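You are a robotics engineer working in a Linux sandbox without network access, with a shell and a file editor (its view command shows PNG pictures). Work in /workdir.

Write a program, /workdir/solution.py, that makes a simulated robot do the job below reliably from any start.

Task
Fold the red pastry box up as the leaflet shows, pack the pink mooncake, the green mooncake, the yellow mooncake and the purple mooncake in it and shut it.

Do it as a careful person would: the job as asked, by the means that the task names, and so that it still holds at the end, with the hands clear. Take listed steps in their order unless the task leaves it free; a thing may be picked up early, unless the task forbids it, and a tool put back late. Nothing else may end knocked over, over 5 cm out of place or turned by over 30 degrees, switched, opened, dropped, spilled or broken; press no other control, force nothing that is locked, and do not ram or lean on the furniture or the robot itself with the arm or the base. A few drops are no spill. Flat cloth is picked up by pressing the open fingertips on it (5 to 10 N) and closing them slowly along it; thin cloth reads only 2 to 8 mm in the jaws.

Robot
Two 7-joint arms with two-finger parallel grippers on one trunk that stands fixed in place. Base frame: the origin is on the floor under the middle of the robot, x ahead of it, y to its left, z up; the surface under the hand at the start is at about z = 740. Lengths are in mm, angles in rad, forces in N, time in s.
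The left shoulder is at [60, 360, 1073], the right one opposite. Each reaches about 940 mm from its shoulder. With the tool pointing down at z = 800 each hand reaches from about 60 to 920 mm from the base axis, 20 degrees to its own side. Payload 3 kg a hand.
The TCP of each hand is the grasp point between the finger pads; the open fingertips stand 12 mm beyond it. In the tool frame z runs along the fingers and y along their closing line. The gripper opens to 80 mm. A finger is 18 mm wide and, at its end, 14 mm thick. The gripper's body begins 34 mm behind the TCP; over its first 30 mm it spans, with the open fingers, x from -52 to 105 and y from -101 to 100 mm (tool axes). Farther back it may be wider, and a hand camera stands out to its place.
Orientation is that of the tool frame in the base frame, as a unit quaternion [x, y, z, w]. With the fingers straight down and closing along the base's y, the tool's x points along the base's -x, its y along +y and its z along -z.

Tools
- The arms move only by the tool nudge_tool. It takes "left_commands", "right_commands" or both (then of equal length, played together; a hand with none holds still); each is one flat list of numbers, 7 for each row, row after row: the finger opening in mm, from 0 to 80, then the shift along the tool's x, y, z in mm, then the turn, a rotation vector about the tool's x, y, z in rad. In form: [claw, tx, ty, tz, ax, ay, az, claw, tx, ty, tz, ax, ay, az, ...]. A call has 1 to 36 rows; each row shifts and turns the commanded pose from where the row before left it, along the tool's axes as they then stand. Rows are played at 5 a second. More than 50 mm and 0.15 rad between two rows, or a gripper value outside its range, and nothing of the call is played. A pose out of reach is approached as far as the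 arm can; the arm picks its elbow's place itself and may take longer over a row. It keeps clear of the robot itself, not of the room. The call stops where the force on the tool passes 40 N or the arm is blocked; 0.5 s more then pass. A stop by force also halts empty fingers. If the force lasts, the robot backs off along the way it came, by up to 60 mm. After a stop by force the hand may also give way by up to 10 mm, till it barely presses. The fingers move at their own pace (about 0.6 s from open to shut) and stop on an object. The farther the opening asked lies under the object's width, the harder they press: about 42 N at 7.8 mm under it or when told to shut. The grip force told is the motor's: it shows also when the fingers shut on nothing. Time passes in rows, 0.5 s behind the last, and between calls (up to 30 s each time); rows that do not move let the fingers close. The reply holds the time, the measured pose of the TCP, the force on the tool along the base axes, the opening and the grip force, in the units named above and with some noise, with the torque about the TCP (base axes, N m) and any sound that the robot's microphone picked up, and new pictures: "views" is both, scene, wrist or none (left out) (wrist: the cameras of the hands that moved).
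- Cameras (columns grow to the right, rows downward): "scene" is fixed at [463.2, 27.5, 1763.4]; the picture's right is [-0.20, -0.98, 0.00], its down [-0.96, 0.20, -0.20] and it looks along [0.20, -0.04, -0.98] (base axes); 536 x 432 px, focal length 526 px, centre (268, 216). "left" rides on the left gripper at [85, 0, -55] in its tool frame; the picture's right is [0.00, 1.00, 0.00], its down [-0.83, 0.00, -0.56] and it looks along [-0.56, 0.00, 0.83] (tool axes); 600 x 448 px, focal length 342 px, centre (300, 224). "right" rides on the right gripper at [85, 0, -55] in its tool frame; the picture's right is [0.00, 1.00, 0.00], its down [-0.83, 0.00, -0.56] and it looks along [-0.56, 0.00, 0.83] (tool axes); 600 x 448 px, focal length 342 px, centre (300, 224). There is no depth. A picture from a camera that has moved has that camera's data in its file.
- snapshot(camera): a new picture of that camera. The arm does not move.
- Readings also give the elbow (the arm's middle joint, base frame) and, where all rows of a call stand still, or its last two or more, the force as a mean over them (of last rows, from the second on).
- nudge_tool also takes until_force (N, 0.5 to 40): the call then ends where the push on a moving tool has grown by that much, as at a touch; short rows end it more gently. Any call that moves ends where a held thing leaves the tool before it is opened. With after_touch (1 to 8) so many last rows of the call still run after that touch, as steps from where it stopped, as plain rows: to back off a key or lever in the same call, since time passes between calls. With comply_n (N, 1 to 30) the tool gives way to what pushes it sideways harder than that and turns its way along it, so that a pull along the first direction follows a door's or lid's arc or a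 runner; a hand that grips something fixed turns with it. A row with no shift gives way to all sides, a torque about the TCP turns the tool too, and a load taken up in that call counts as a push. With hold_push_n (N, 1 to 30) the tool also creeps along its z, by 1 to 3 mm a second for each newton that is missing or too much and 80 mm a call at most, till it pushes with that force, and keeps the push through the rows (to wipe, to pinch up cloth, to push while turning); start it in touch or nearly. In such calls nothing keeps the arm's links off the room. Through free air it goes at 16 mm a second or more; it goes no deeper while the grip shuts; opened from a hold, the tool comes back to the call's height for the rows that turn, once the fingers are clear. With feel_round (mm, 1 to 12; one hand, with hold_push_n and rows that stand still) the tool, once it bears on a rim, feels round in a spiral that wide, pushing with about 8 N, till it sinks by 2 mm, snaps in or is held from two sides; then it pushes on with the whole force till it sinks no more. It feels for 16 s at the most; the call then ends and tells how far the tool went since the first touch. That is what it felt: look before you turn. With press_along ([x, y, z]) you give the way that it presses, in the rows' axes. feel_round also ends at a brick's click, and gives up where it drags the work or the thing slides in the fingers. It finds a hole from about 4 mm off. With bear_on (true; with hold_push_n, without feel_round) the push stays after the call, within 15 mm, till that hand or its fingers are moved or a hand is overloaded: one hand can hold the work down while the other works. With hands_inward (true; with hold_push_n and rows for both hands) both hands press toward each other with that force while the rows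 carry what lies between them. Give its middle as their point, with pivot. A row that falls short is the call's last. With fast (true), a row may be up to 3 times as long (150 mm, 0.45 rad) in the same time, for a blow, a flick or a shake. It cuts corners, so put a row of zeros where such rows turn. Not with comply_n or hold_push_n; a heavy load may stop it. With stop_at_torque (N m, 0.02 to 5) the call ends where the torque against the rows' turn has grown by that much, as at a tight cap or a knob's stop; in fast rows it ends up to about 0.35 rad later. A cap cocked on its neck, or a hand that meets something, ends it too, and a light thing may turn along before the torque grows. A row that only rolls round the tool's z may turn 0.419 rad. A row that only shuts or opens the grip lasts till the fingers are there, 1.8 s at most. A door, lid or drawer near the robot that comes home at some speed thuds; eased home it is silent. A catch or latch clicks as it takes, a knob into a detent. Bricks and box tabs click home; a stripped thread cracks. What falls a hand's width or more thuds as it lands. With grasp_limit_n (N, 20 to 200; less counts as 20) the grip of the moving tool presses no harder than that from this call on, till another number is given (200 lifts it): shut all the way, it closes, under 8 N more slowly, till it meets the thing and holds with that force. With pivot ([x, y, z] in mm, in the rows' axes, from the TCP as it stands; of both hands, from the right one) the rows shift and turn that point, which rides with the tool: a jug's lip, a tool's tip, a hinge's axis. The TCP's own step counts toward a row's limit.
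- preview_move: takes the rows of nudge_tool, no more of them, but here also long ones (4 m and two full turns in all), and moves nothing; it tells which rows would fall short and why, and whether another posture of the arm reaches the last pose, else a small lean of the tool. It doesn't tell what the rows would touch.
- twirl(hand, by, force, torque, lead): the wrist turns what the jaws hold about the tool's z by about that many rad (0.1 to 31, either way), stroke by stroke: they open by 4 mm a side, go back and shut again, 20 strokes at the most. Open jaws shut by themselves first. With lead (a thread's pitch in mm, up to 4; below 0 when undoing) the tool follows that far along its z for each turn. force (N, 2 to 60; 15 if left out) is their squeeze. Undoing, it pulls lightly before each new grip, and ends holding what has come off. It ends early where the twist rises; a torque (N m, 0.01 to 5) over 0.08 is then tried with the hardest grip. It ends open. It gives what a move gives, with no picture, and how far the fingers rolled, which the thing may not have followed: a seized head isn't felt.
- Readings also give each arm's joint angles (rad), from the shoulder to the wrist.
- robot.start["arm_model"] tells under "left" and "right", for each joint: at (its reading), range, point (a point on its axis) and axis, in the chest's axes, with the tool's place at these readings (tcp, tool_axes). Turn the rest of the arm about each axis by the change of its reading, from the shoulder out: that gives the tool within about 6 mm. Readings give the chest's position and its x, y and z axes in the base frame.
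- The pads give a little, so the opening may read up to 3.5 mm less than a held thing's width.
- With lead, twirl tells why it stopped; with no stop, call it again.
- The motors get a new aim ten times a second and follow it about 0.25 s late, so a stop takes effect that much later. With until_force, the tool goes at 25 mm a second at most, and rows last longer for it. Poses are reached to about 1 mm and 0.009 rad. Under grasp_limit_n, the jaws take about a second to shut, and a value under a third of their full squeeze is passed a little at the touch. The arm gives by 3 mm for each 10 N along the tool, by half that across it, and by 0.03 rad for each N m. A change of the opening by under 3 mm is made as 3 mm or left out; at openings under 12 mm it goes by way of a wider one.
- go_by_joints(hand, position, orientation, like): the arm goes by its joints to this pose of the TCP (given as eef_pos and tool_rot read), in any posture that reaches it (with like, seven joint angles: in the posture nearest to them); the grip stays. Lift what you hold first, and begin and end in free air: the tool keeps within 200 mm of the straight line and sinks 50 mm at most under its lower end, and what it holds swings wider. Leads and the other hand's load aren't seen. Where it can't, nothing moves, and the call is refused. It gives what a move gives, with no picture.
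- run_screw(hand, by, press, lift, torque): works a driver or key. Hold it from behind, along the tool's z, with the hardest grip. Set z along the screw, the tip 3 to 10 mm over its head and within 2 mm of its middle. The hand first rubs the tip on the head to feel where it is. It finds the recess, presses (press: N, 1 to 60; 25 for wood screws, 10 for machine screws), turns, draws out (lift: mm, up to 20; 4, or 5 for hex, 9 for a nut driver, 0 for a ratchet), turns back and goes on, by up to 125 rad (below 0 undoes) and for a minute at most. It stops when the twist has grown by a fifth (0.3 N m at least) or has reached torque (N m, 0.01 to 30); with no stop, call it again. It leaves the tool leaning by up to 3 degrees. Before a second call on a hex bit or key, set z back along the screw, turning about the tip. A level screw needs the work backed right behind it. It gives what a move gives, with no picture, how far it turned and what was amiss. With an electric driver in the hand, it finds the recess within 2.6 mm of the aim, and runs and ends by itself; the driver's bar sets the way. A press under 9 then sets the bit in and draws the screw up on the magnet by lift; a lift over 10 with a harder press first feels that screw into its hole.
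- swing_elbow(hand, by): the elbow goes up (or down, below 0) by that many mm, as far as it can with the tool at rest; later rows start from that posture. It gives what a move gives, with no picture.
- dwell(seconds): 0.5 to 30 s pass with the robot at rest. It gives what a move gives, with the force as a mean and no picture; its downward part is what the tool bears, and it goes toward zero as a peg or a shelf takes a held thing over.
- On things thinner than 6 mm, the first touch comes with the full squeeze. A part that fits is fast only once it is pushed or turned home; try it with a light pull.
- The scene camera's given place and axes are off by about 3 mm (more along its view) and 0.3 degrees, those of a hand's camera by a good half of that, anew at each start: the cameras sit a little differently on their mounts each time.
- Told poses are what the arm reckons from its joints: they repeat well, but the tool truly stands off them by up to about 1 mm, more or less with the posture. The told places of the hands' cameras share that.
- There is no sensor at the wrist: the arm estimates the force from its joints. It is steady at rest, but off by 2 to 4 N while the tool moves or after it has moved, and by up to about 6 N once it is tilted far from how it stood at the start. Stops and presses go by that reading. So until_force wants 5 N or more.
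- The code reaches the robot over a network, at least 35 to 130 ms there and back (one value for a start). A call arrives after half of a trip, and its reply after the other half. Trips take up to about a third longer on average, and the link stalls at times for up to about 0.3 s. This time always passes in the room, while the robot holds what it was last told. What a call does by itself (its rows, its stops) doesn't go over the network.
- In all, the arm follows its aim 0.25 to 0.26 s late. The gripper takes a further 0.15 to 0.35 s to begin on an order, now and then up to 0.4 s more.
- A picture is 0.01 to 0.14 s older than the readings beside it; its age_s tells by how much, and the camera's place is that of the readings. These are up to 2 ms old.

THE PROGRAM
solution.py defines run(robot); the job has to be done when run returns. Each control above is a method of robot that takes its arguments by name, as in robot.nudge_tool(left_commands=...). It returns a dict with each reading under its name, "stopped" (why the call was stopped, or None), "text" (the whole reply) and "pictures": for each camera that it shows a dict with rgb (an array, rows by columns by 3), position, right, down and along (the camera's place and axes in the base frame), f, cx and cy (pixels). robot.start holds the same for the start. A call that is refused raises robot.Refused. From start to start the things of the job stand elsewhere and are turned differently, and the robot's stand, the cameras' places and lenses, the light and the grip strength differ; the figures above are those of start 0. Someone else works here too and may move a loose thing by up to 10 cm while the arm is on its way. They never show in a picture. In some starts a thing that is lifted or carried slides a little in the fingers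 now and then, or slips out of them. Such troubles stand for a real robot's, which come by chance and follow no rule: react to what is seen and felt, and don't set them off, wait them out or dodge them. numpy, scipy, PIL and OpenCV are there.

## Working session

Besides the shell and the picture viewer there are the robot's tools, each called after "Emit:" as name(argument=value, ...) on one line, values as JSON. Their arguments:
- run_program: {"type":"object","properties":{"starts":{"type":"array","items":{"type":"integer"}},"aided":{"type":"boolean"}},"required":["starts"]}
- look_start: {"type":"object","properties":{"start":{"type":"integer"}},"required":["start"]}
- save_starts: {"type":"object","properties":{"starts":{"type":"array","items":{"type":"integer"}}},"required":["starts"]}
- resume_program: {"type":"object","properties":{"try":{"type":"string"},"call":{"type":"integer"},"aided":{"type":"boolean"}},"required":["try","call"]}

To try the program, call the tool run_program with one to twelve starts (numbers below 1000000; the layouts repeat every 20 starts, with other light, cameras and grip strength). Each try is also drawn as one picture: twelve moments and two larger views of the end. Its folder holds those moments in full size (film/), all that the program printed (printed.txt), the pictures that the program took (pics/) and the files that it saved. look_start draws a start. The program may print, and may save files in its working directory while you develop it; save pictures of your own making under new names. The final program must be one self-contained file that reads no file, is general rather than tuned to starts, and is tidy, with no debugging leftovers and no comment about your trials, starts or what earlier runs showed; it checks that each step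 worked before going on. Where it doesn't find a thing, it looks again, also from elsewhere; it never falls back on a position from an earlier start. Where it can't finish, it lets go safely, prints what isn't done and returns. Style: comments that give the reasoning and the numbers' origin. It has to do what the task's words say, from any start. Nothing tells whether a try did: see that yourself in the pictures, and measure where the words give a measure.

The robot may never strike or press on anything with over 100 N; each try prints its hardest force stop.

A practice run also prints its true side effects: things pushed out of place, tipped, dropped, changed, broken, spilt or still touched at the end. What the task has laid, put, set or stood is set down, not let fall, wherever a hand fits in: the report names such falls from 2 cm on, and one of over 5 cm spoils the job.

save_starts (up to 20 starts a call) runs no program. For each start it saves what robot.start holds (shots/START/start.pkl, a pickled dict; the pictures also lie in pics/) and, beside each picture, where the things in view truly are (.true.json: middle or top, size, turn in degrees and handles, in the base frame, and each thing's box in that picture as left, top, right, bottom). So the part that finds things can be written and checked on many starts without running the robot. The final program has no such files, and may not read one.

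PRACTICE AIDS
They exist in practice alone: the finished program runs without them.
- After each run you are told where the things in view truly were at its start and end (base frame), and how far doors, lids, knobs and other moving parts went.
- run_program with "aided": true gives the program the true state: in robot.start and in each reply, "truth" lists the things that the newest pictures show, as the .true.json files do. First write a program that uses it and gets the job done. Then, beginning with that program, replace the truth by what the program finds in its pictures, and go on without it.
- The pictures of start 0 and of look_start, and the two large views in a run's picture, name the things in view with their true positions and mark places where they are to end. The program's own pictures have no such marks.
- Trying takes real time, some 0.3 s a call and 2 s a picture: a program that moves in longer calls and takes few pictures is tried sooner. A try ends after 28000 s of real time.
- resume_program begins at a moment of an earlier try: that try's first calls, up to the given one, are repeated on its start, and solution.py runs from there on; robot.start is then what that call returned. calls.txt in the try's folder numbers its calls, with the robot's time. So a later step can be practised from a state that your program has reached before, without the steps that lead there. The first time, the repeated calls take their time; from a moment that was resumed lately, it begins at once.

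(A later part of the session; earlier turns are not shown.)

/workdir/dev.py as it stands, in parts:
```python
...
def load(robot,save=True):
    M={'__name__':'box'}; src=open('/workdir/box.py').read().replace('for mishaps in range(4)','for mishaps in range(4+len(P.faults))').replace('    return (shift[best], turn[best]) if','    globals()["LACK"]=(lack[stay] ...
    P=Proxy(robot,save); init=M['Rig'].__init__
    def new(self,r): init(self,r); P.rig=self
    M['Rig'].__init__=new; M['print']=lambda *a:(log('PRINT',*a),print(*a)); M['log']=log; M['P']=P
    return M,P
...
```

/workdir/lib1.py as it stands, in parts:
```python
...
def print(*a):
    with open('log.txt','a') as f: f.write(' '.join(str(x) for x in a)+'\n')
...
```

Emit:
run_program(starts=[301,302,304,305,307,308,310,312,316,317])

```text
start 301: the program ran to its end; ended at 1088 s after 623 calls; force stops 0; side effects: none; picture: runs/104_start301/film.png
truly, at the start (base frame, mm): red pastry box middle [600.0, 194.0, 750.0], turned 180.0 degrees; pink mooncake middle [524.0, 447.0, 760.0], turned -27.0 degrees; red pastry box inside top [600.0, 192.0, 752.0], turned 180.0 degrees; green mooncake middle [560.0, -279.0, 760.0], turned 144.0 degrees; yellow mooncake middle [780.0, 358.0, 756.0], turned 86.0 degrees; purple mooncake middle [707.0, -256.0, 760.0], turned 60.0 degrees; red pastry box right front ear middle [498.0, 301.0, 750.0], turned to -0.0 degrees (shut 90.0, open 0.0); red pastry box front wall middle [601.0, 302.0, 750.0], turned to -0.0 degrees (shut 90.0, open 0.0); red pastry box wall top middle [601.0, 332.0, 750.0], turned to -0.0 degrees (shut 90.0, open 0.0); red pastry box right side middle [497.0, 194.0, 750.0], turned to -0.0 degrees (shut 90.0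, open 0.0); red pastry box lid flap middle [600.0, -116.0, 750.0], turned to 0.0 degrees (shut 90.0, open 0.0); red pastry box inner wall middle [601.0, 361.0, 750.0], turned to 0.0 degrees (shut 90.0, open 0.0); red pastry box lid middle [600.0, -18.0, 750.0], turned to 0.0 degrees (shut 90.0, open 0.0); red pastry box left lid wing middle [693.0, -21.0, 750.0], turned to 0.0 degrees (shut 90.0, open 0.0); red pastry box left front ear middle [704.0, 301.0, 750.0], turned to -0.0 degrees (shut 90.0, open 0.0); red pastry box right lid wing middle [508.0, -21.0, 750.0], turned to 0.0 degrees (shut 90.0, open 0.0)
truly, at the end (base frame, mm): red pastry box middle [527.0, 203.0, 750.0], turned 179.0 degrees; red pastry box wall top middle [528.0, 281.0, 804.0], turned to 89.6 degrees (shut 90.0, open 0.0); red pastry box front wall middle [528.0, 284.0, 777.0], turned to 89.5 degrees (shut 90.0, open 0.0); red pastry box inner wall middle [528.0, 277.0, 777.0], turned to 89.6 degrees (shut 90.0, open 0.0); red pastry box lid flap middle [528.0, 273.0, 776.0], turned to 85.5 degrees (shut 90.0, open 0.0); red pastry box lid middle [527.0, 196.0, 801.0], turned to 94.3 degrees (shut 90.0, open 0.0); red pastry box right lid wing middle [455.0, 199.0, 780.0], turned to 90.0 degrees (shut 90.0, open 0.0); red pastry box right side middle [451.0, 203.0, 777.0], turned to 90.5 degrees (shut 90.0, open 0.0); red pastry box left lid wing middle [597.0, 197.0, 780.0], turned to 95.2 degrees (shut 90.0, open 0.0); red pastry box left side middle [603.0, 202.0, 777.0], turned to 91.1 degrees (shut 90.0, open 0.0); red pastry box back wall middle [527.0, 120.0, 777.0], turned to 87.8 degrees (shut 90.0, open 0.0); maple pastry board middle [602.0, 100.0, 744.0], turned -90.0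 degrees
truly, parts that move: red pastry box right front ear turns from 90 (shut) to 0 (open) degrees: -0 at the start, -44 to 144.5 on the way, 89.6 at the end; red pastry box front wall turns from 90 (shut) to 0 (open) degrees: -0 at the start, -0.7 to 90.7 on the way, 89.5 at the end; red pastry box wall top turns from 90 (shut) to 0 (open) degrees: -0 at the start, -0.1 to 97.5 on the way, 89.6 at the end; red pastry box right side turns from 90 (shut) to 0 (open) degrees: -0 at the start, -0 to 153 on the way, 90.5 at the end; red pastry box lid flap turns from 90 (shut) to 0 (open) degrees: 0 at the start, -0.1 to 129.8 on the way, 85.5 at the end; red pastry box inner wall turns from 90 (shut) to 0 (open) degrees: 0 at the start, 0 to 109.7 on the way, 89.6 at the end; red pastry box lid turns from 90 (shut) to 0 (open) degrees: 0 at the start, -5.4 to 94.3 on the way, 94.3 at the end; red pastry box left lid wing turns from 90 (shut) to 0 (open) degrees: 0 at the start, 0 to 163 on the way, 95.2 at the end
packing the green mooncake: the green mooncake is not in the hand
The box is folded, packed and shut.

start 302: the program ran to its end; ended at 936 s after 534 calls; force stops 0; side effects: none; picture: runs/104_start302/film.png
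truly, at the start (base frame, mm): red pastry box middle [512.0, 59.0, 750.0], turned 179.0 degrees; pink mooncake middle [530.0, 360.0, 757.0], turned -153.0 degrees; red pastry box inside top [512.0, 58.0, 752.0], turned 179.0 degrees; green mooncake middle [433.0, -378.0, 760.0], turned -26.0 degrees; yellow mooncake middle [609.0, 360.0, 757.0], turned 136.0 degrees; purple mooncake middle [620.0, -272.0, 760.0], turned 111.0 degrees; red pastry box left lid wing middle [603.0, -156.0, 750.0], turned to 0.0 degrees (shut 90.0, open 0.0); red pastry box lid flap middle [510.0, -250.0, 750.0], turned to 0.0 degrees (shut 90.0, open 0.0); red pastry box lid middle [511.0, -152.0, 750.0], turned to 0.0 degrees (shut 90.0, open 0.0); red pastry box left front ear middle [616.0, 166.0, 750.0], turned to -0.0 degrees (shut 90.0, open 0.0); red pastry box inner wall middle [514.0, 227.0, 750.0], turned to 0.0 degrees (shut 90.0, open 0.0); red pastry box wall top middle [514.0, 198.0, 750.0], turned to -0.0 degrees (shut 90.0, open 0.0); red pastry box left back ear middle [614.0, -49.0, 750.0], turned to 0.0 degrees (shut 90.0, open 0.0); red pastry box right lid wing middle [418.0, -154.0, 750.0], turned to 0.0 degrees (shut 90.0, open 0.0); red pastry box front wall middle [513.0, 168.0, 750.0], turned to -0.0 degrees (shut 90.0, open 0.0); red pastry box back wall middle [511.0, -49.0, 750.0], turned to -0.0 degrees (shut 90.0, open 0.0)
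truly, at the end (base frame, mm): red pastry box wall top middle [489.0, 126.0, 804.0], turned to 90.2 degrees (shut 90.0, open 0.0); red pastry box front wall middle [489.0, 129.0, 777.0], turned to 89.5 degrees (shut 90.0, open 0.0); red pastry box inner wall middle [489.0, 122.0, 777.0], turned to 89.0 degrees (shut 90.0, open 0.0); red pastry box lid flap middle [490.0, 118.0, 776.0], turned to 85.5 degrees (shut 90.0, open 0.0); red pastry box lid middle [494.0, 41.0, 801.0], turned to 94.2 degrees (shut 90.0, open 0.0); red pastry box right lid wing middle [422.0, 39.0, 780.0], turned to 90.4 degrees (shut 90.0, open 0.0); red pastry box right side middle [418.0, 43.0, 777.0], turned to 90.2 degrees (shut 90.0, open 0.0); red pastry box left lid wing middle [565.0, 47.0, 780.0], turned to 93.9 degrees (shut 90.0, open 0.0); red pastry box left side middle [570.0, 52.0, 777.0], turned to 91.4 degrees (shut 90.0, open 0.0); red pastry box back wall middle [499.0, -35.0, 777.0], turned to 87.8 degrees (shut 90.0, open 0.0); maple pastry board middle [512.0, -35.0, 744.0], turned -91.0 degrees; pastry box leaflet middle [825.0, -5.0, 873.0], turned -96.0 degrees
truly, parts that move: red pastry box left lid wing turns from 90 (shut) to 0 (open) degrees: 0 at the start, 0 to 160.6 on the way, 93.9 at the end; red pastry box lid flap turns from 90 (shut) to 0 (open) degrees: 0 at the start, -0.1 to 131 on the way, 85.5 at the end; red pastry box lid turns from 90 (shut) to 0 (open) degrees: 0 at the start, -4.6 to 94.2 on the way, 94.2 at the end; red pastry box left front ear turns from 90 (shut) to 0 (open) degrees: -0 at the start, -30.8 to 142.7 on the way, 89.6 at the end; red pastry box inner wall turns from 90 (shut) to 0 (open) degrees: 0 at the start, 0 to 110.3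 on the way, 89 at the end; red pastry box wall top turns from 90 (shut) to 0 (open) degrees: -0 at the start, -0 to 97.8 on the way, 90.2 at the end; red pastry box left back ear turns from 90 (shut) to 0 (open) degrees: 0 at the start, -31.2 to 159.9 on the way, 90.3 at the end; red pastry box right lid wing turns from 90 (shut) to 0 (open) degrees: 0 at the start, 0 to 163.1 on the way, 90.4 at the end
The box is folded, packed and shut.

start 304: the program ran to its end; ended at 980 s after 558 calls; force stops 0; side effects: none; picture: runs/104_start304/film.png
truly, at the start (base frame, mm): red pastry box middle [607.0, 71.0, 750.0], turned -179.0 degrees; pink mooncake middle [585.0, 373.0, 756.0], turned 74.0 degrees; red pastry box inside top [607.0, 69.0, 752.0], turned -179.0 degrees; green mooncake middle [529.0, -367.0, 760.0], turned -157.0 degrees; yellow mooncake middle [723.0, 259.0, 760.0], turned -11.0 degrees; purple mooncake middle [735.0, -360.0, 760.0], turned -86.0 degrees; red pastry box inner wall middle [604.0, 238.0, 750.0], turned to 0.0 degrees (shut 90.0, open 0.0); red pastry box wall top middle [605.0, 209.0, 750.0], turned to -0.0 degrees (shut 90.0, open 0.0); red pastry box front wall middle [605.0, 179.0, 750.0], turned to -0.0 degrees (shut 90.0, open 0.0); red pastry box left front ear middle [708.0, 180.0, 750.0], turned to -0.0 degrees (shut 90.0, open 0.0); red pastry box right lid wing middle [518.0, -145.0, 750.0], turned to 0.0 degrees (shut 90.0, open 0.0); red pastry box right front ear middle [502.0, 176.0, 750.0], turned to -0.0 degrees (shut 90.0, open 0.0); red pastry box lid flap middle [612.0, -239.0, 750.0], turned to 0.0 degrees (shut 90.0, open 0.0); red pastry box lid middle [611.0, -140.0, 750.0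], turned to 0.0 degrees (shut 90.0, open 0.0); red pastry box left side middle [710.0, 73.0, 750.0], turned to -0.0 degrees (shut 90.0, open 0.0); red pastry box right back ear middle [506.0, -39.0, 750.0], turned to 0.0 degrees (shut 90.0, open 0.0)
truly, at the end (base frame, mm): red pastry box middle [567.0, 116.0, 750.0], turned -178.0 degrees; red pastry box wall top middle [565.0, 195.0, 804.0], turned to 89.3 degrees (shut 90.0, open 0.0); red pastry box front wall middle [565.0, 198.0, 777.0], turned to 89.5 degrees (shut 90.0, open 0.0); red pastry box inner wall middle [565.0, 191.0, 777.0], turned to 89.9 degrees (shut 90.0, open 0.0); red pastry box lid flap middle [565.0, 187.0, 775.0], turned to 85.2 degrees (shut 90.0, open 0.0); red pastry box lid middle [568.0, 109.0, 800.0], turned to 94.5 degrees (shut 90.0, open 0.0); red pastry box right lid wing middle [496.0, 110.0, 780.0], turned to 90.1 degrees (shut 90.0, open 0.0); red pastry box right side middle [491.0, 114.0, 777.0], turned to 89.9 degrees (shut 90.0, open 0.0); red pastry box left lid wing middle [637.0, 114.0, 780.0], turned to 96.2 degrees (shut 90.0, open 0.0); red pastry box left side middle [643.0, 119.0, 777.0], turned to 91.4 degrees (shut 90.0, open 0.0); red pastry box back wall middle [570.0, 34.0, 777.0], turned to 87.8 degrees (shut 90.0, open 0.0); maple pastry board middle [609.0, -23.0, 744.0], turned -89.0 degrees; pastry box leaflet middle [910.0, 39.0, 873.0], turned -90.0 degrees
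truly, parts that move: red pastry box inner wall turns from 90 (shut) to 0 (open) degrees: 0 at the start, 0 to 110.5 on the way, 89.9 at the end; red pastry box wall top turns from 90 (shut) to 0 (open) degrees: -0 at the start, -0 to 97.7 on the way, 89.3 at the end; red pastry box front wall turns from 90 (shut) to 0 (open) degrees: -0 at the start, -0.4 to 90.6 on the way, 89.5 at the end; red pastry box left front ear turns from 90 (shut) to 0 (open) degrees: -0 at the start, -15.7 to 145.6 on the way, 89.6 at the end; red pastry box right lid wing turns from 90 (shut) to 0 (open) degrees: 0 at the start, 0 to 162 on the way, 90.1 at the end; red pastry box right front ear turns from 90 (shut) to 0 (open) degrees: -0 at the start, -56.8 to 143 on the way, 89.6 at the end; red pastry box lid flap turns from 90 (shut) to 0 (open) degrees: 0 at the start, -0.1 to 129.8 on the way, 85.2 at the end; red pastry box lid turns from 90 (shut) to 0 (open) degrees: 0 at the start, -7.8 to 94.5 on the way, 94.5 at the end
The box is folded, packed and shut.

start 305: the program ran to its end; ended at 802 s after 433 calls; force stops 0; side effects: none; picture: runs/104_start305/film.png
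truly, at the start (base frame, mm): red pastry box middle [562.0, 80.0, 750.0], turned -179.0 degrees; pink mooncake middle [520.0, 307.0, 760.0], turned -91.0 degrees; red pastry box inside top [562.0, 79.0, 752.0], turned -179.0 degrees; green mooncake middle [597.0, -290.0, 760.0], turned 36.0 degrees; yellow mooncake middle [818.0, 183.0, 751.0], turned -34.0 degrees; purple mooncake middle [698.0, -333.0, 760.0], turned 116.0 degrees; red pastry box lid flap middle [568.0, -229.0, 750.0], turned to 0.0 degrees (shut 90.0, open 0.0); red pastry box left lid wing middle [659.0, -132.0, 750.0], turned to 0.0 degrees (shut 90.0, open 0.0); red pastry box lid middle [566.0, -131.0, 750.0], turned to 0.0 degrees (shut 90.0, open 0.0); red pastry box left front ear middle [662.0, 190.0, 750.0], turned to -0.0 degrees (shut 90.0, open 0.0); red pastry box wall top middle [559.0, 218.0, 750.0], turned to -0.0 degrees (shut 90.0, open 0.0); red pastry box front wall middle [559.0, 188.0, 750.0], turned to -0.0 degrees (shut 90.0, open 0.0); red pastry box inner wall middle [558.0, 248.0, 750.0], turned to 0.0 degrees (shut 90.0, open 0.0); red pastry box left side middle [665.0, 82.0, 750.0], turned to -0.0 degrees (shut 90.0, open 0.0); red pastry box right lid wing middle [474.0, -136.0, 750.0], turned to 0.0 degrees (shut 90.0, open 0.0); red pastry box left back ear middle [667.0, -25.0, 750.0], turned to 0.0 degrees (shut 90.0, open 0.0)
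truly, at the end (base frame, mm): red pastry box middle [544.0, 71.0, 750.0], turned -178.0 degrees; pink mooncake middle [570.0, 96.0, 763.0], turned -84.0 degrees; red pastry box inside top [544.0, 70.0, 752.0], turned -178.0 degrees; green mooncake middle [573.0, 43.0, 763.0], turned -7.0 degrees; yellow mooncake middle [883.0, 219.0, 751.0], turned -33.0 degrees; purple mooncake middle [698.0, -333.0, 760.0], turned 116.0 degrees; red pastry box right lid wing middle [481.0, -146.0, 771.0], turned to 95.3 degrees (shut 90.0, open 0.0); red pastry box lid flap middle [553.0, -223.0, 771.0], turned to 73.0 degrees (shut 90.0, open 0.0); red pastry box lid middle [551.0, -140.0, 751.0], turned to -0.0 degrees (shut 90.0, open 0.0); red pastry box left lid wing middle [621.0, -141.0, 771.0], turned to 95.5 degrees (shut 90.0, open 0.0); red pastry box wall top middle [541.0, 150.0, 804.0], turned to 89.6 degrees (shut 90.0, open 0.0); red pastry box right back ear middle [499.0, -7.0, 777.0], turned to 93.2 degrees (shut 90.0, open 0.0); red pastry box front wall middle [541.0, 153.0, 777.0], turned to 89.5 degrees (shut 90.0, open 0.0); red pastry box inner wall middle [542.0, 146.0, 777.0], turned to 89.6 degrees (shut 90.0, open 0.0); red pastry box back wall middle [547.0, -37.0, 751.0], turned to 0.0 degrees (shut 90.0, open 0.0); red pastry box left back ear middle [593.0, -4.0, 776.0], turned to 93.7 degrees (shut 90.0, open 0.0)
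truly, parts that move: red pastry box lid flap turns from 90 (shut) to 0 (open) degrees: 0 at the start, -0.1 to 129.5 on the way, 73 at the end; red pastry box left lid wing turns from 90 (shut) to 0 (open) degrees: 0 at the start, 0 to 163.2 on the way, 95.5 at the end; red pastry box lid turns from 90 (shut) to 0 (open) degrees: 0 at the start, -1.5 to 0.4 on the way, -0 at the end; red pastry box left front ear turns from 90 (shut) to 0 (open) degrees: -0 at the start, -11.9 to 144.3 on the way, 89.6 at the end; red pastry box wall top turns from 90 (shut) to 0 (open) degrees: -0 at the start, -0 to 97.7 on the way, 89.6 at the end; red pastry box front wall turns from 90 (shut) to 0 (open) degrees: -0 at the start, -3.6 to 90.6 on the way, 89.5 at the end; red pastry box inner wall turns from 90 (shut) to 0 (open) degrees: 0 at the start, 0 to 110 on the way, 89.6 at the end; red pastry box left side turns from 90 (shut) to 0 (open) degrees: -0 at the start, -0 to 149.5 on the way, 91.4 at the end
packing the yellow mooncake: the yellow mooncake has moved
packing the yellow mooncake: the left hand did not get where it was sent
packing the yellow mooncake: the left hand did not get where it was sent
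packing the yellow mooncake: the left hand did not get where it was sent
Not done: packing the yellow mooncake, packing the purple mooncake, checking the mooncakes, the back wall, shutting the lid

start 307: the program ran to its end; ended at 1052 s after 638 calls; force stops 1, the hardest at 48 N; side effects: none; picture: runs/104_start307/film.png
truly, at the start (base frame, mm): red pastry box middle [615.0, 104.0, 750.0], turned 179.0 degrees; pink mooncake middle [531.0, 357.0, 760.0], turned 143.0 degrees; red pastry box inside top [615.0, 103.0, 752.0], turned 179.0 degrees; green mooncake middle [645.0, -369.0, 760.0], turned -159.0 degrees; yellow mooncake middle [672.0, 368.0, 760.0], turned -30.0 degrees; purple mooncake middle [753.0, -222.0, 760.0], turned 84.0 degrees; red pastry box right lid wing middle [518.0, -108.0, 750.0], turned to 0.0 degrees (shut 90.0, open 0.0); red pastry box lid flap middle [609.0, -205.0, 750.0], turned to 0.0 degrees (shut 90.0, open 0.0); red pastry box lid middle [611.0, -107.0, 750.0], turned to 0.0 degrees (shut 90.0, open 0.0); red pastry box right front ear middle [514.0, 214.0, 750.0], turned to -0.0 degrees (shut 90.0, open 0.0); red pastry box right back ear middle [510.0, -1.0, 750.0], turned to 0.0 degrees (shut 90.0, open 0.0); red pastry box left lid wing middle [703.0, -112.0, 750.0], turned to 0.0 degrees (shut 90.0, open 0.0); red pastry box back wall middle [613.0, -4.0, 750.0], turned to -0.0 degrees (shut 90.0, open 0.0); red pastry box inner wall middle [618.0, 272.0, 750.0], turned to 0.0 degrees (shut 90.0, open 0.0); maple pastry board middle [613.0, 11.0, 744.0], turned -91.0 degrees; red pastry box right side middle [512.0, 106.0, 750.0], turned to -0.0 degrees (shut 90.0, open 0.0)
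truly, at the end (base frame, mm): red pastry box wall top middle [584.0, 210.0, 804.0], turned to 89.7 degrees (shut 90.0, open 0.0); red pastry box front wall middle [584.0, 213.0, 777.0], turned to 89.5 degrees (shut 90.0, open 0.0); red pastry box inner wall middle [584.0, 206.0, 777.0], turned to 89.5 degrees (shut 90.0, open 0.0); red pastry box lid flap middle [583.0, 201.0, 775.0], turned to 85.1 degrees (shut 90.0, open 0.0); red pastry box lid middle [582.0, 124.0, 800.0], turned to 94.6 degrees (shut 90.0, open 0.0); red pastry box right lid wing middle [510.0, 128.0, 780.0], turned to 89.9 degrees (shut 90.0, open 0.0); red pastry box right side middle [506.0, 133.0, 777.0], turned to 90.4 degrees (shut 90.0, open 0.0); red pastry box left lid wing middle [652.0, 125.0, 780.0], turned to 95.0 degrees (shut 90.0, open 0.0); red pastry box left side middle [658.0, 130.0, 777.0], turned to 90.7 degrees (shut 90.0, open 0.0); red pastry box back wall middle [581.0, 49.0, 777.0], turned to 87.8 degrees (shut 90.0, open 0.0); maple pastry board middle [614.0, 10.0, 744.0], turned -91.0 degrees; pastry box leaflet middle [924.0, -38.0, 873.0], turned -98.0 degrees
truly, parts that move: red pastry box right lid wing turns from 90 (shut) to 0 (open) degrees: 0 at the start, 0 to 162.3 on the way, 89.9 at the end; red pastry box lid flap turns from 90 (shut) to 0 (open) degrees: 0 at the start, -0.1 to 128.5 on the way, 85.1 at the end; red pastry box lid turns from 90 (shut) to 0 (open) degrees: 0 at the start, -6.1 to 94.6 on the way, 94.6 at the end; red pastry box right front ear turns from 90 (shut) to 0 (open) degrees: -0 at the start, -46.6 to 144.2 on the way, 89.6 at the end; red pastry box right back ear turns from 90 (shut) to 0 (open) degrees: 0 at the start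, -46.9 to 162 on the way, 89.9 at the end; red pastry box left lid wing turns from 90 (shut) to 0 (open) degrees: 0 at the start, 0 to 162.9 on the way, 95 at the end; red pastry box back wall turns from 90 (shut) to 0 (open) degrees: -0 at the start, -1.6 to 90.6 on the way, 87.8 at the end; red pastry box inner wall turns from 90 (shut) to 0 (open) degrees: 0 at the start, 0 to 109.6 on the way, 89.5 at the end
the front wall: stopped in row 1 (left hand): the force on the tool passed its limit at 48 N (the readings are from after the stop); the commanded pose is now the measured one
The box is folded, packed and shut.

start 308: the program ran to its end; ended at 1136 s after 650 calls; force stops 0; side effects: none; picture: runs/104_start308/film.png
truly, at the start (base frame, mm): red pastry box middle [600.0, 194.0, 750.0], turned 180.0 degrees; pink mooncake middle [533.0, 462.0, 760.0], turned 48.0 degrees; red pastry box inside top [600.0, 192.0, 752.0], turned 180.0 degrees; green mooncake middle [529.0, -209.0, 760.0], turned -76.0 degrees; yellow mooncake middle [767.0, 422.0, 758.0], turned 95.0 degrees; purple mooncake middle [778.0, -201.0, 756.0], turned -165.0 degrees; red pastry box lid flap middle [600.0, -116.0, 750.0], turned to 0.0 degrees (shut 90.0, open 0.0); red pastry box lid middle [600.0, -18.0, 750.0], turned to 0.0 degrees (shut 90.0, open 0.0); red pastry box left lid wing middle [692.0, -21.0, 750.0], turned to 0.0 degrees (shut 90.0, open 0.0); red pastry box inner wall middle [600.0, 361.0, 750.0], turned to 0.0 degrees (shut 90.0, open 0.0); red pastry box wall top middle [600.0, 332.0, 750.0], turned to 0.0 degrees (shut 90.0, open 0.0); red pastry box front wall middle [600.0, 302.0, 750.0], turned to -0.0 degrees (shut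 90.0, open 0.0); red pastry box right front ear middle [497.0, 301.0, 750.0], turned to -0.0 degrees (shut 90.0, open 0.0); red pastry box right lid wing middle [508.0, -21.0, 750.0], turned to 0.0 degrees (shut 90.0, open 0.0); red pastry box left front ear middle [703.0, 301.0, 750.0], turned to -0.0 degrees (shut 90.0, open 0.0); red pastry box right side middle [497.0, 194.0, 750.0], turned to -0.0 degrees (shut 90.0, open 0.0)
truly, at the end (base frame, mm): red pastry box wall top middle [576.0, 235.0, 804.0], turned to 89.9 degrees (shut 90.0, open 0.0); red pastry box front wall middle [576.0, 238.0, 777.0], turned to 89.5 degrees (shut 90.0, open 0.0); red pastry box inner wall middle [576.0, 231.0, 777.0], turned to 89.4 degrees (shut 90.0, open 0.0); red pastry box lid flap middle [576.0, 226.0, 777.0], turned to 86.1 degrees (shut 90.0, open 0.0); red pastry box lid middle [577.0, 149.0, 801.0], turned to 93.7 degrees (shut 90.0, open 0.0); red pastry box right lid wing middle [505.0, 151.0, 781.0], turned to 90.3 degrees (shut 90.0, open 0.0); red pastry box right side middle [500.0, 155.0, 777.0], turned to 90.3 degrees (shut 90.0, open 0.0); red pastry box left lid wing middle [647.0, 153.0, 781.0], turned to 94.0 degrees (shut 90.0, open 0.0); red pastry box left side middle [652.0, 157.0, 777.0], turned to 91.3 degrees (shut 90.0, open 0.0); red pastry box back wall middle [577.0, 74.0, 777.0], turned to 88.0 degrees (shut 90.0, open 0.0); maple pastry board middle [600.0, 100.0, 744.0], turned -90.0 degrees; pastry box leaflet middle [924.0, 110.0, 873.0], turned -91.0 degrees
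truly, parts that move: red pastry box lid flap turns from 90 (shut) to 0 (open) degrees: 0 at the start, -0.1 to 130.3 on the way, 86.1 at the end; red pastry box lid turns from 90 (shut) to 0 (open) degrees: 0 at the start, -6.7 to 93.7 on the way, 93.7 at the end; red pastry box left lid wing turns from 90 (shut) to 0 (open) degrees: 0 at the start, 0 to 160.7 on the way, 94 at the end; red pastry box inner wall turns from 90 (shut) to 0 (open) degrees: 0 at the start, 0 to 109.4 on the way, 89.4 at the end; red pastry box wall top turns from 90 (shut) to 0 (open) degrees: 0 at the start, -0.1 to 89.9 on the way, 89.9 at the end; red pastry box front wall turns from 90 (shut) to 0 (open) degrees: -0 at the start, -2.4 to 90.6 on the way, 89.5 at the end; red pastry box right front ear turns from 90 (shut) to 0 (open) degrees: -0 at the start, -57.4 to 142.9 on the way, 89.6 at the end; red pastry box right lid wing turns from 90 (shut) to 0 (open) degrees: 0 at the start, 0 to 162.3 on the way, 90.3 at the end
packing the pink mooncake: the pink mooncake is not in the hand
The box is folded, packed and shut.

start 310: the program ran to its end; ended at 1008 s after 550 calls; force stops 0; side effects: none; picture: runs/104_start310/film.png
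truly, at the start (base frame, mm): red pastry box middle [514.0, 243.0, 750.0], turned 179.0 degrees; pink mooncake middle [430.0, 537.0, 759.0], turned 33.0 degrees; red pastry box inside top [514.0, 241.0, 752.0], turned 179.0 degrees; green mooncake middle [442.0, -214.0, 760.0], turned 21.0 degrees; yellow mooncake middle [674.0, 424.0, 760.0], turned 56.0 degrees; purple mooncake middle [571.0, -209.0, 760.0], turned 93.0 degrees; red pastry box left lid wing middle [603.0, 27.0, 750.0], turned to 0.0 degrees (shut 90.0, open 0.0); red pastry box lid middle [511.0, 32.0, 750.0], turned to 0.0 degrees (shut 90.0, open 0.0); red pastry box lid flap middle [509.0, -67.0, 750.0], turned to 0.0 degrees (shut 90.0, open 0.0); red pastry box left back ear middle [616.0, 134.0, 750.0], turned to 0.0 degrees (shut 90.0, open 0.0); red pastry box back wall middle [513.0, 135.0, 750.0], turned to -0.0 degrees (shut 90.0, open 0.0); pastry box leaflet middle [818.0, 152.0, 873.0], turned -89.0 degrees; maple pastry board middle [513.0, 149.0, 744.0], turned -91.0 degrees; red pastry box right lid wing middle [418.0, 30.0, 750.0], turned to 0.0 degrees (shut 90.0, open 0.0); red pastry box inner wall middle [517.0, 410.0, 750.0], turned to 0.0 degrees (shut 90.0, open 0.0); red pastry box wall top middle [517.0, 381.0, 750.0], turned to 0.0 degrees (shut 90.0, open 0.0)
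truly, at the end (base frame, mm): red pastry box wall top middle [479.0, 314.0, 804.0], turned to 90.1 degrees (shut 90.0, open 0.0); red pastry box front wall middle [479.0, 318.0, 777.0], turned to 89.5 degrees (shut 90.0, open 0.0); red pastry box inner wall middle [479.0, 310.0, 777.0], turned to 89.1 degrees (shut 90.0, open 0.0); red pastry box lid flap middle [480.0, 306.0, 776.0], turned to 85.5 degrees (shut 90.0, open 0.0); red pastry box lid middle [485.0, 229.0, 801.0], turned to 94.3 degrees (shut 90.0, open 0.0); red pastry box right lid wing middle [413.0, 227.0, 780.0], turned to 90.4 degrees (shut 90.0, open 0.0); red pastry box right side middle [408.0, 231.0, 777.0], turned to 89.9 degrees (shut 90.0, open 0.0); red pastry box left lid wing middle [554.0, 236.0, 780.0], turned to 96.6 degrees (shut 90.0, open 0.0); red pastry box left side middle [560.0, 241.0, 777.0], turned to 91.4 degrees (shut 90.0, open 0.0); red pastry box back wall middle [489.0, 153.0, 777.0], turned to 87.9 degrees (shut 90.0, open 0.0); maple pastry board middle [513.0, 150.0, 744.0], turned -91.0 degrees; pastry box leaflet middle [818.0, 152.0, 873.0], turned -89.0 degrees
truly, parts that move: red pastry box left lid wing turns from 90 (shut) to 0 (open) degrees: 0 at the start, 0 to 164.5 on the way, 96.6 at the end; red pastry box lid turns from 90 (shut) to 0 (open) degrees: 0 at the start, -5.6 to 94.3 on the way, 94.3 at the end; red pastry box lid flap turns from 90 (shut) to 0 (open) degrees: 0 at the start, -0.1 to 128.6 on the way, 85.5 at the end; red pastry box left back ear turns from 90 (shut) to 0 (open) degrees: 0 at the start, -38.3 to 159.5 on the way, 91.9 at the end; red pastry box back wall turns from 90 (shut) to 0 (open) degrees: -0 at the start,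 -1.7 to 90.6 on the way, 87.9 at the end; red pastry box right lid wing turns from 90 (shut) to 0 (open) degrees: 0 at the start, 0 to 162.1 on the way, 90.4 at the end; red pastry box inner wall turns from 90 (shut) to 0 (open) degrees: 0 at the start, 0 to 110.3 on the way, 89.1 at the end; red pastry box wall top turns from 90 (shut) to 0 (open) degrees: 0 at the start, -0.1 to 97.9 on the way, 90.1 at the end
The box is folded, packed and shut.

start 312: the program ran to its end; ended at 1100 s after 642 calls; force stops 0; side effects: none; picture: runs/104_start312/film.png
truly, at the start (base frame, mm): red pastry box middle [480.0, 186.0, 750.0], turned 180.0 degrees; pink mooncake middle [455.0, 484.0, 757.0], turned -133.0 degrees; red pastry box inside top [480.0, 184.0, 752.0], turned 180.0 degrees; green mooncake middle [387.0, -182.0, 760.0], turned 68.0 degrees; yellow mooncake middle [649.0, 396.0, 758.0], turned 156.0 degrees; purple mooncake middle [635.0, 1.0, 760.0], turned 177.0 degrees; red pastry box left lid wing middle [571.0, -29.0, 750.0], turned to 0.0 degrees (shut 90.0, open 0.0); red pastry box inner wall middle [481.0, 354.0, 750.0], turned to 0.0 degrees (shut 90.0, open 0.0); red pastry box left back ear middle [582.0, 78.0, 750.0], turned to 0.0 degrees (shut 90.0, open 0.0); red pastry box wall top middle [481.0, 324.0, 750.0], turned to -0.0 degrees (shut 90.0, open 0.0); red pastry box lid middle [478.0, -25.0, 750.0], turned to 0.0 degrees (shut 90.0, open 0.0); red pastry box right front ear middle [377.0, 294.0, 750.0], turned to -0.0 degrees (shut 90.0, open 0.0); red pastry box front wall middle [480.0, 294.0, 750.0], turned to -0.0 degrees (shut 90.0, open 0.0); red pastry box lid flap middle [477.0, -123.0, 750.0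], turned to 0.0 degrees (shut 90.0, open 0.0); red pastry box back wall middle [479.0, 78.0, 750.0], turned to -0.0 degrees (shut 90.0, open 0.0); pastry box leaflet middle [852.0, 158.0, 873.0], turned -97.0 degrees
truly, at the end (base frame, mm): red pastry box wall top middle [450.0, 278.0, 803.0], turned to 90.6 degrees (shut 90.0, open 0.0); red pastry box front wall middle [450.0, 282.0, 777.0], turned to 89.5 degrees (shut 90.0, open 0.0); red pastry box inner wall middle [450.0, 275.0, 777.0], turned to 88.6 degrees (shut 90.0, open 0.0); red pastry box lid flap middle [450.0, 270.0, 777.0], turned to 86.0 degrees (shut 90.0, open 0.0); red pastry box lid middle [450.0, 193.0, 801.0], turned to 93.8 degrees (shut 90.0, open 0.0); red pastry box right lid wing middle [378.0, 196.0, 781.0], turned to 90.6 degrees (shut 90.0, open 0.0); red pastry box right side middle [374.0, 200.0, 777.0], turned to 90.5 degrees (shut 90.0, open 0.0); red pastry box left lid wing middle [520.0, 196.0, 781.0], turned to 96.2 degrees (shut 90.0, open 0.0); red pastry box left side middle [526.0, 200.0, 777.0], turned to 91.4 degrees (shut 90.0, open 0.0); red pastry box back wall middle [450.0, 117.0, 777.0], turned to 87.8 degrees (shut 90.0, open 0.0); maple pastry board middle [479.0, 93.0, 744.0], turned -90.0 degrees
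truly, parts that move: red pastry box left lid wing turns from 90 (shut) to 0 (open) degrees: 0 at the start, 0 to 164.4 on the way, 96.2 at the end; red pastry box inner wall turns from 90 (shut) to 0 (open) degrees: 0 at the start, 0 to 110.6 on the way, 88.6 at the end; red pastry box left back ear turns from 90 (shut) to 0 (open) degrees: 0 at the start, -34.3 to 159.4 on the way, 91.4 at the end; red pastry box wall top turns from 90 (shut) to 0 (open) degrees: -0 at the start, -0 to 90.7 on the way, 90.6 at the end; red pastry box lid turns from 90 (shut) to 0 (open) degrees: 0 at the start, -3.5 to 93.8 on the way, 93.8 at the end; red pastry box right front ear turns from 90 (shut) to 0 (open) degrees: -0 at the start, -65.6 to 143.2 on the way, 89.6 at the end; red pastry box front wall turns from 90 (shut) to 0 (open) degrees: -0 at the start, -1.8 to 90.6 on the way, 89.5 at the end; red pastry box lid flap turns from 90 (shut) to 0 (open) degrees: 0 at the start, -0.1 to 126.7 on the way, 86 at the end
the lid's flap: the right hand did not get where it was sent
packing the purple mooncake: the fingers get no hold on the purple mooncake
The box is folded, packed and shut.

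start 316: the program ran to its end; ended at 925 s after 531 calls; force stops 0; side effects: none; picture: runs/104_start316/film.png
truly, at the start (base frame, mm): red pastry box middle [535.0, 159.0, 750.0], turned -178.0 degrees; pink mooncake middle [460.0, 391.0, 760.0], turned -120.0 degrees; red pastry box inside top [535.0, 157.0, 752.0], turned -178.0 degrees; green mooncake middle [457.0, -247.0, 760.0], turned 75.0 degrees; yellow mooncake middle [667.0, 346.0, 760.0], turned -170.0 degrees; purple mooncake middle [622.0, -283.0, 760.0], turned 28.0 degrees; red pastry box right lid wing middle [449.0, -59.0, 750.0], turned to 0.0 degrees (shut 90.0, open 0.0); red pastry box lid middle [541.0, -52.0, 750.0], turned to 0.0 degrees (shut 90.0, open 0.0); red pastry box lid flap middle [544.0, -151.0, 750.0], turned to 0.0 degrees (shut 90.0, open 0.0); red pastry box right back ear middle [435.0, 48.0, 750.0], turned to 0.0 degrees (shut 90.0, open 0.0); red pastry box inner wall middle [530.0, 326.0, 750.0], turned to 0.0 degrees (shut 90.0, open 0.0); red pastry box back wall middle [538.0, 51.0, 750.0], turned to -0.0 degrees (shut 90.0, open 0.0); red pastry box wall top middle [531.0, 297.0, 750.0], turned to -0.0 degrees (shut 90.0, open 0.0); red pastry box front wall middle [532.0, 267.0, 750.0], turned to -0.0 degrees (shut 90.0, open 0.0); red pastry box left lid wing middle [634.0, -53.0, 750.0], turned to 0.0 degrees (shut 90.0, open 0.0); maple pastry board middle [538.0, 65.0, 744.0], turned -88.0 degrees
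truly, at the end (base frame, mm): red pastry box wall top middle [552.0, 238.0, 804.0], turned to 89.2 degrees (shut 90.0, open 0.0); red pastry box front wall middle [552.0, 241.0, 777.0], turned to 89.5 degrees (shut 90.0, open 0.0); red pastry box inner wall middle [552.0, 234.0, 777.0], turned to 90.1 degrees (shut 90.0, open 0.0); red pastry box lid flap middle [552.0, 230.0, 775.0], turned to 85.2 degrees (shut 90.0, open 0.0); red pastry box lid middle [551.0, 152.0, 800.0], turned to 94.5 degrees (shut 90.0, open 0.0); red pastry box right lid wing middle [479.0, 156.0, 780.0], turned to 90.0 degrees (shut 90.0, open 0.0); red pastry box right side middle [475.0, 161.0, 777.0], turned to 90.8 degrees (shut 90.0, open 0.0); red pastry box left lid wing middle [621.0, 154.0, 780.0], turned to 95.5 degrees (shut 90.0, open 0.0); red pastry box left side middle [627.0, 158.0, 777.0], turned to 91.4 degrees (shut 90.0, open 0.0); red pastry box back wall middle [550.0, 77.0, 777.0], turned to 87.8 degrees (shut 90.0, open 0.0); maple pastry board middle [539.0, 65.0, 744.0], turned -88.0 degrees; pastry box leaflet middle [879.0, 195.0, 873.0], turned -82.0 degrees
truly, parts that move: red pastry box right lid wing turns from 90 (shut) to 0 (open) degrees: 0 at the start, 0 to 164.5 on the way, 90 at the end; red pastry box lid turns from 90 (shut) to 0 (open) degrees: 0 at the start, -8.1 to 94.5 on the way, 94.5 at the end; red pastry box lid flap turns from 90 (shut) to 0 (open) degrees: 0 at the start, -0.1 to 128.5 on the way, 85.2 at the end; red pastry box right back ear turns from 90 (shut) to 0 (open) degrees: 0 at the start, -53.7 to 161.4 on the way, 90 at the end; red pastry box inner wall turns from 90 (shut) to 0 (open) degrees: 0 at the start, 0 to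 108.9 on the way, 90.1 at the end; red pastry box back wall turns from 90 (shut) to 0 (open) degrees: -0 at the start, -2.3 to 90.6 on the way, 87.8 at the end; red pastry box wall top turns from 90 (shut) to 0 (open) degrees: -0 at the start, -0.1 to 97.9 on the way, 89.2 at the end; red pastry box front wall turns from 90 (shut) to 0 (open) degrees: -0 at the start, -1.8 to 90.7 on the way, 89.5 at the end
The box is folded, packed and shut.

start 317: the program ran to its end; ended at 961 s after 545 calls; force stops 0; side effects: none; picture: runs/104_start317/film.png
truly, at the start (base frame, mm): red pastry box middle [500.0, -10.0, 750.0], turned -178.0 degrees; pink mooncake middle [438.0, 289.0, 757.0], turned 159.0 degrees; red pastry box inside top [500.0, -12.0, 752.0], turned -178.0 degrees; green mooncake middle [460.0, -394.0, 760.0], turned 86.0 degrees; yellow mooncake middle [627.0, 223.0, 760.0], turned -49.0 degrees; purple mooncake middle [647.0, -348.0, 760.0], turned -125.0 degrees; red pastry box lid flap middle [511.0, -319.0, 750.0], turned to 0.0 degrees (shut 90.0, open 0.0); red pastry box lid middle [507.0, -221.0, 750.0], turned to 0.0 degrees (shut 90.0, open 0.0); red pastry box right lid wing middle [415.0, -228.0, 750.0], turned to 0.0 degrees (shut 90.0, open 0.0); red pastry box left lid wing middle [600.0, -221.0, 750.0], turned to 0.0 degrees (shut 90.0, open 0.0); red pastry box back wall middle [504.0, -118.0, 750.0], turned to -0.0 degrees (shut 90.0, open 0.0); red pastry box left front ear middle [599.0, 101.0, 750.0], turned to -0.0 degrees (shut 90.0, open 0.0); red pastry box inner wall middle [494.0, 157.0, 750.0], turned to 0.0 degrees (shut 90.0, open 0.0); red pastry box right back ear middle [401.0,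 -121.0, 750.0], turned to 0.0 degrees (shut 90.0, open 0.0); red pastry box wall top middle [495.0, 128.0, 750.0], turned to -0.0 degrees (shut 90.0, open 0.0); maple pastry board middle [503.0, -104.0, 744.0], turned -88.0 degrees
truly, at the end (base frame, mm): red pastry box wall top middle [466.0, 96.0, 804.0], turned to 89.5 degrees (shut 90.0, open 0.0); red pastry box lid flap middle [467.0, 88.0, 780.0], turned to 86.8 degrees (shut 90.0, open 0.0); red pastry box front wall middle [466.0, 99.0, 777.0], turned to 89.5 degrees (shut 90.0, open 0.0); red pastry box inner wall middle [467.0, 92.0, 777.0], turned to 89.7 degrees (shut 90.0, open 0.0); red pastry box lid middle [477.0, 11.0, 803.0], turned to 93.0 degrees (shut 90.0, open 0.0); red pastry box right lid wing middle [405.0, 6.0, 782.0], turned to 90.3 degrees (shut 90.0, open 0.0); red pastry box right side middle [400.0, 9.0, 777.0], turned to 89.7 degrees (shut 90.0, open 0.0); red pastry box left lid wing middle [546.0, 23.0, 782.0], turned to 94.2 degrees (shut 90.0, open 0.0); red pastry box left side middle [552.0, 28.0, 777.0], turned to 90.1 degrees (shut 90.0, open 0.0); red pastry box back wall middle [486.0, -64.0, 777.0], turned to 87.7 degrees (shut 90.0, open 0.0); maple pastry board middle [503.0, -104.0, 744.0], turned -88.0 degrees; pastry box leaflet middle [824.0, -129.0, 873.0], turned -97.0 degrees
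truly, parts that move: red pastry box lid flap turns from 90 (shut) to 0 (open) degrees: 0 at the start, -0.1 to 127.4 on the way, 86.8 at the end; red pastry box lid turns from 90 (shut) to 0 (open) degrees: 0 at the start, -6.4 to 93 on the way, 93 at the end; red pastry box right lid wing turns from 90 (shut) to 0 (open) degrees: 0 at the start, 0 to 164.6 on the way, 90.3 at the end; red pastry box left lid wing turns from 90 (shut) to 0 (open) degrees: 0 at the start, 0 to 161.5 on the way, 94.2 at the end; red pastry box back wall turns from 90 (shut) to 0 (open) degrees: -0 at the start, -0.9 to 90.6 on the way, 87.7 at the end; red pastry box left front ear turns from 90 (shut) to 0 (open) degrees: -0 at the start, -28.9 to 144.4 on the way, 89.6 at the end; red pastry box inner wall turns from 90 (shut) to 0 (open) degrees: 0 at the start, 0 to 109.4 on the way, 89.7 at the end; red pastry box right back ear turns from 90 (shut) to 0 (open) degrees: 0 at the start, -54.7 to 159.6 on the way, 89.5 at the end
The box is folded, packed and shut.
```

View /workdir/runs/104_start305/film.png

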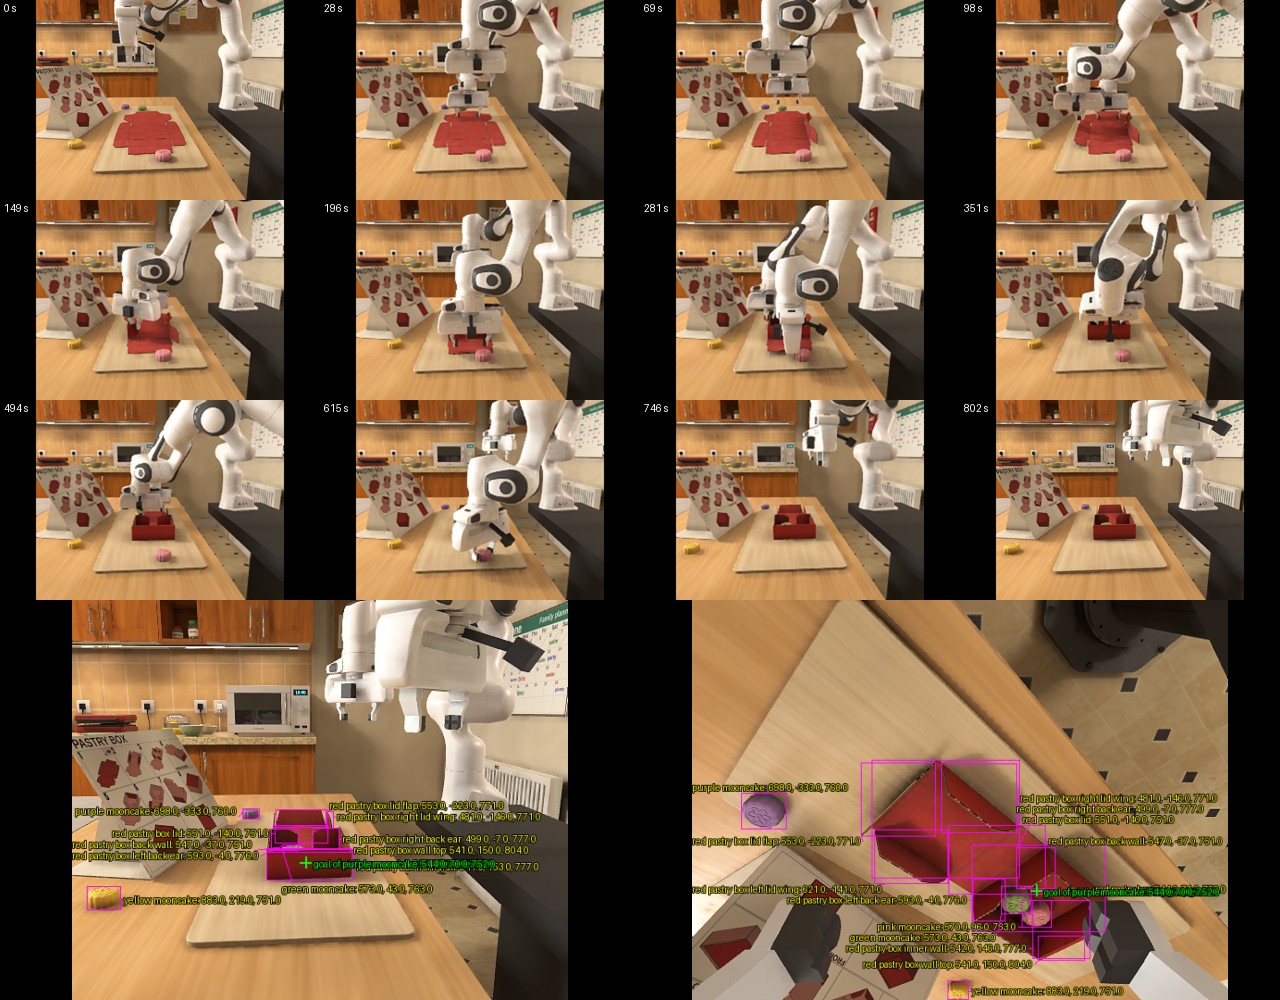

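```bash
cd /workdir && cp solution.py final_104.py && cp -r src src_104 && python3 - <<'E'
import json,glob,numpy as np
for n in range(20):
    T={}
    for f in glob.glob(f'shots/{n}/**/*.true.json',recursive=True)+glob.glob(f'shots/{n}/*.true.json'):
        J=json.load(open(f)); J=J if isinstance(J,list) else J.get('things',J)
        for t in J: T[t['name']]=t
    if not T: print(n,'none'); continue
    L=T.get('pastry box leaflet'); B=T.get('maple pastry board')
    print(n,'board',B and np.round(B['centre'][:2]),'leaf',L and np.round(L['centre'][:2]),L and L.get('yaw'),[ (k[:2],np.round(t['centre'][:2]).tolist()) for k,t in T.items() if k.endswith('mooncake') and t['centre'][0]>740])
E
```

```text
0 board None leaf None None [('ye', [760.0, 357.0]), ('pu', [766.0, -270.0])]
1 board None leaf None None [('ye', [780.0, 358.0])]
2 board None leaf None None []
3 board [586.  22.] leaf None None [('pu', [748.0, -278.0])]
4 board None leaf None None []
5 board None leaf None None [('ye', [818.0, 183.0])]
6 board None leaf None None [('ye', [797.0, 311.0]), ('pu', [778.0, -303.0])]
7 board None leaf None None [('pu', [753.0, -222.0])]
8 board None leaf None None [('ye', [767.0, 422.0]), ('pu', [778.0, -201.0])]
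9 board [563. 109.] leaf None None []
10 board None leaf None None []
11 board None leaf None None [('pu', [749.0, -154.0])]
12 board None leaf None None []
13 board [503. -51.] leaf [845. -65.] -77.0 []
14 board None leaf None None []
15 board None leaf None None [('ye', [790.0, 296.0]), ('pu', [765.0, -447.0])]
16 board None leaf None None []
17 board [ 503. -104.] leaf None None []
18 board None leaf [838. -80.] -89.0 [('ye', [833.0, 339.0])]
19 board None leaf None None []
```

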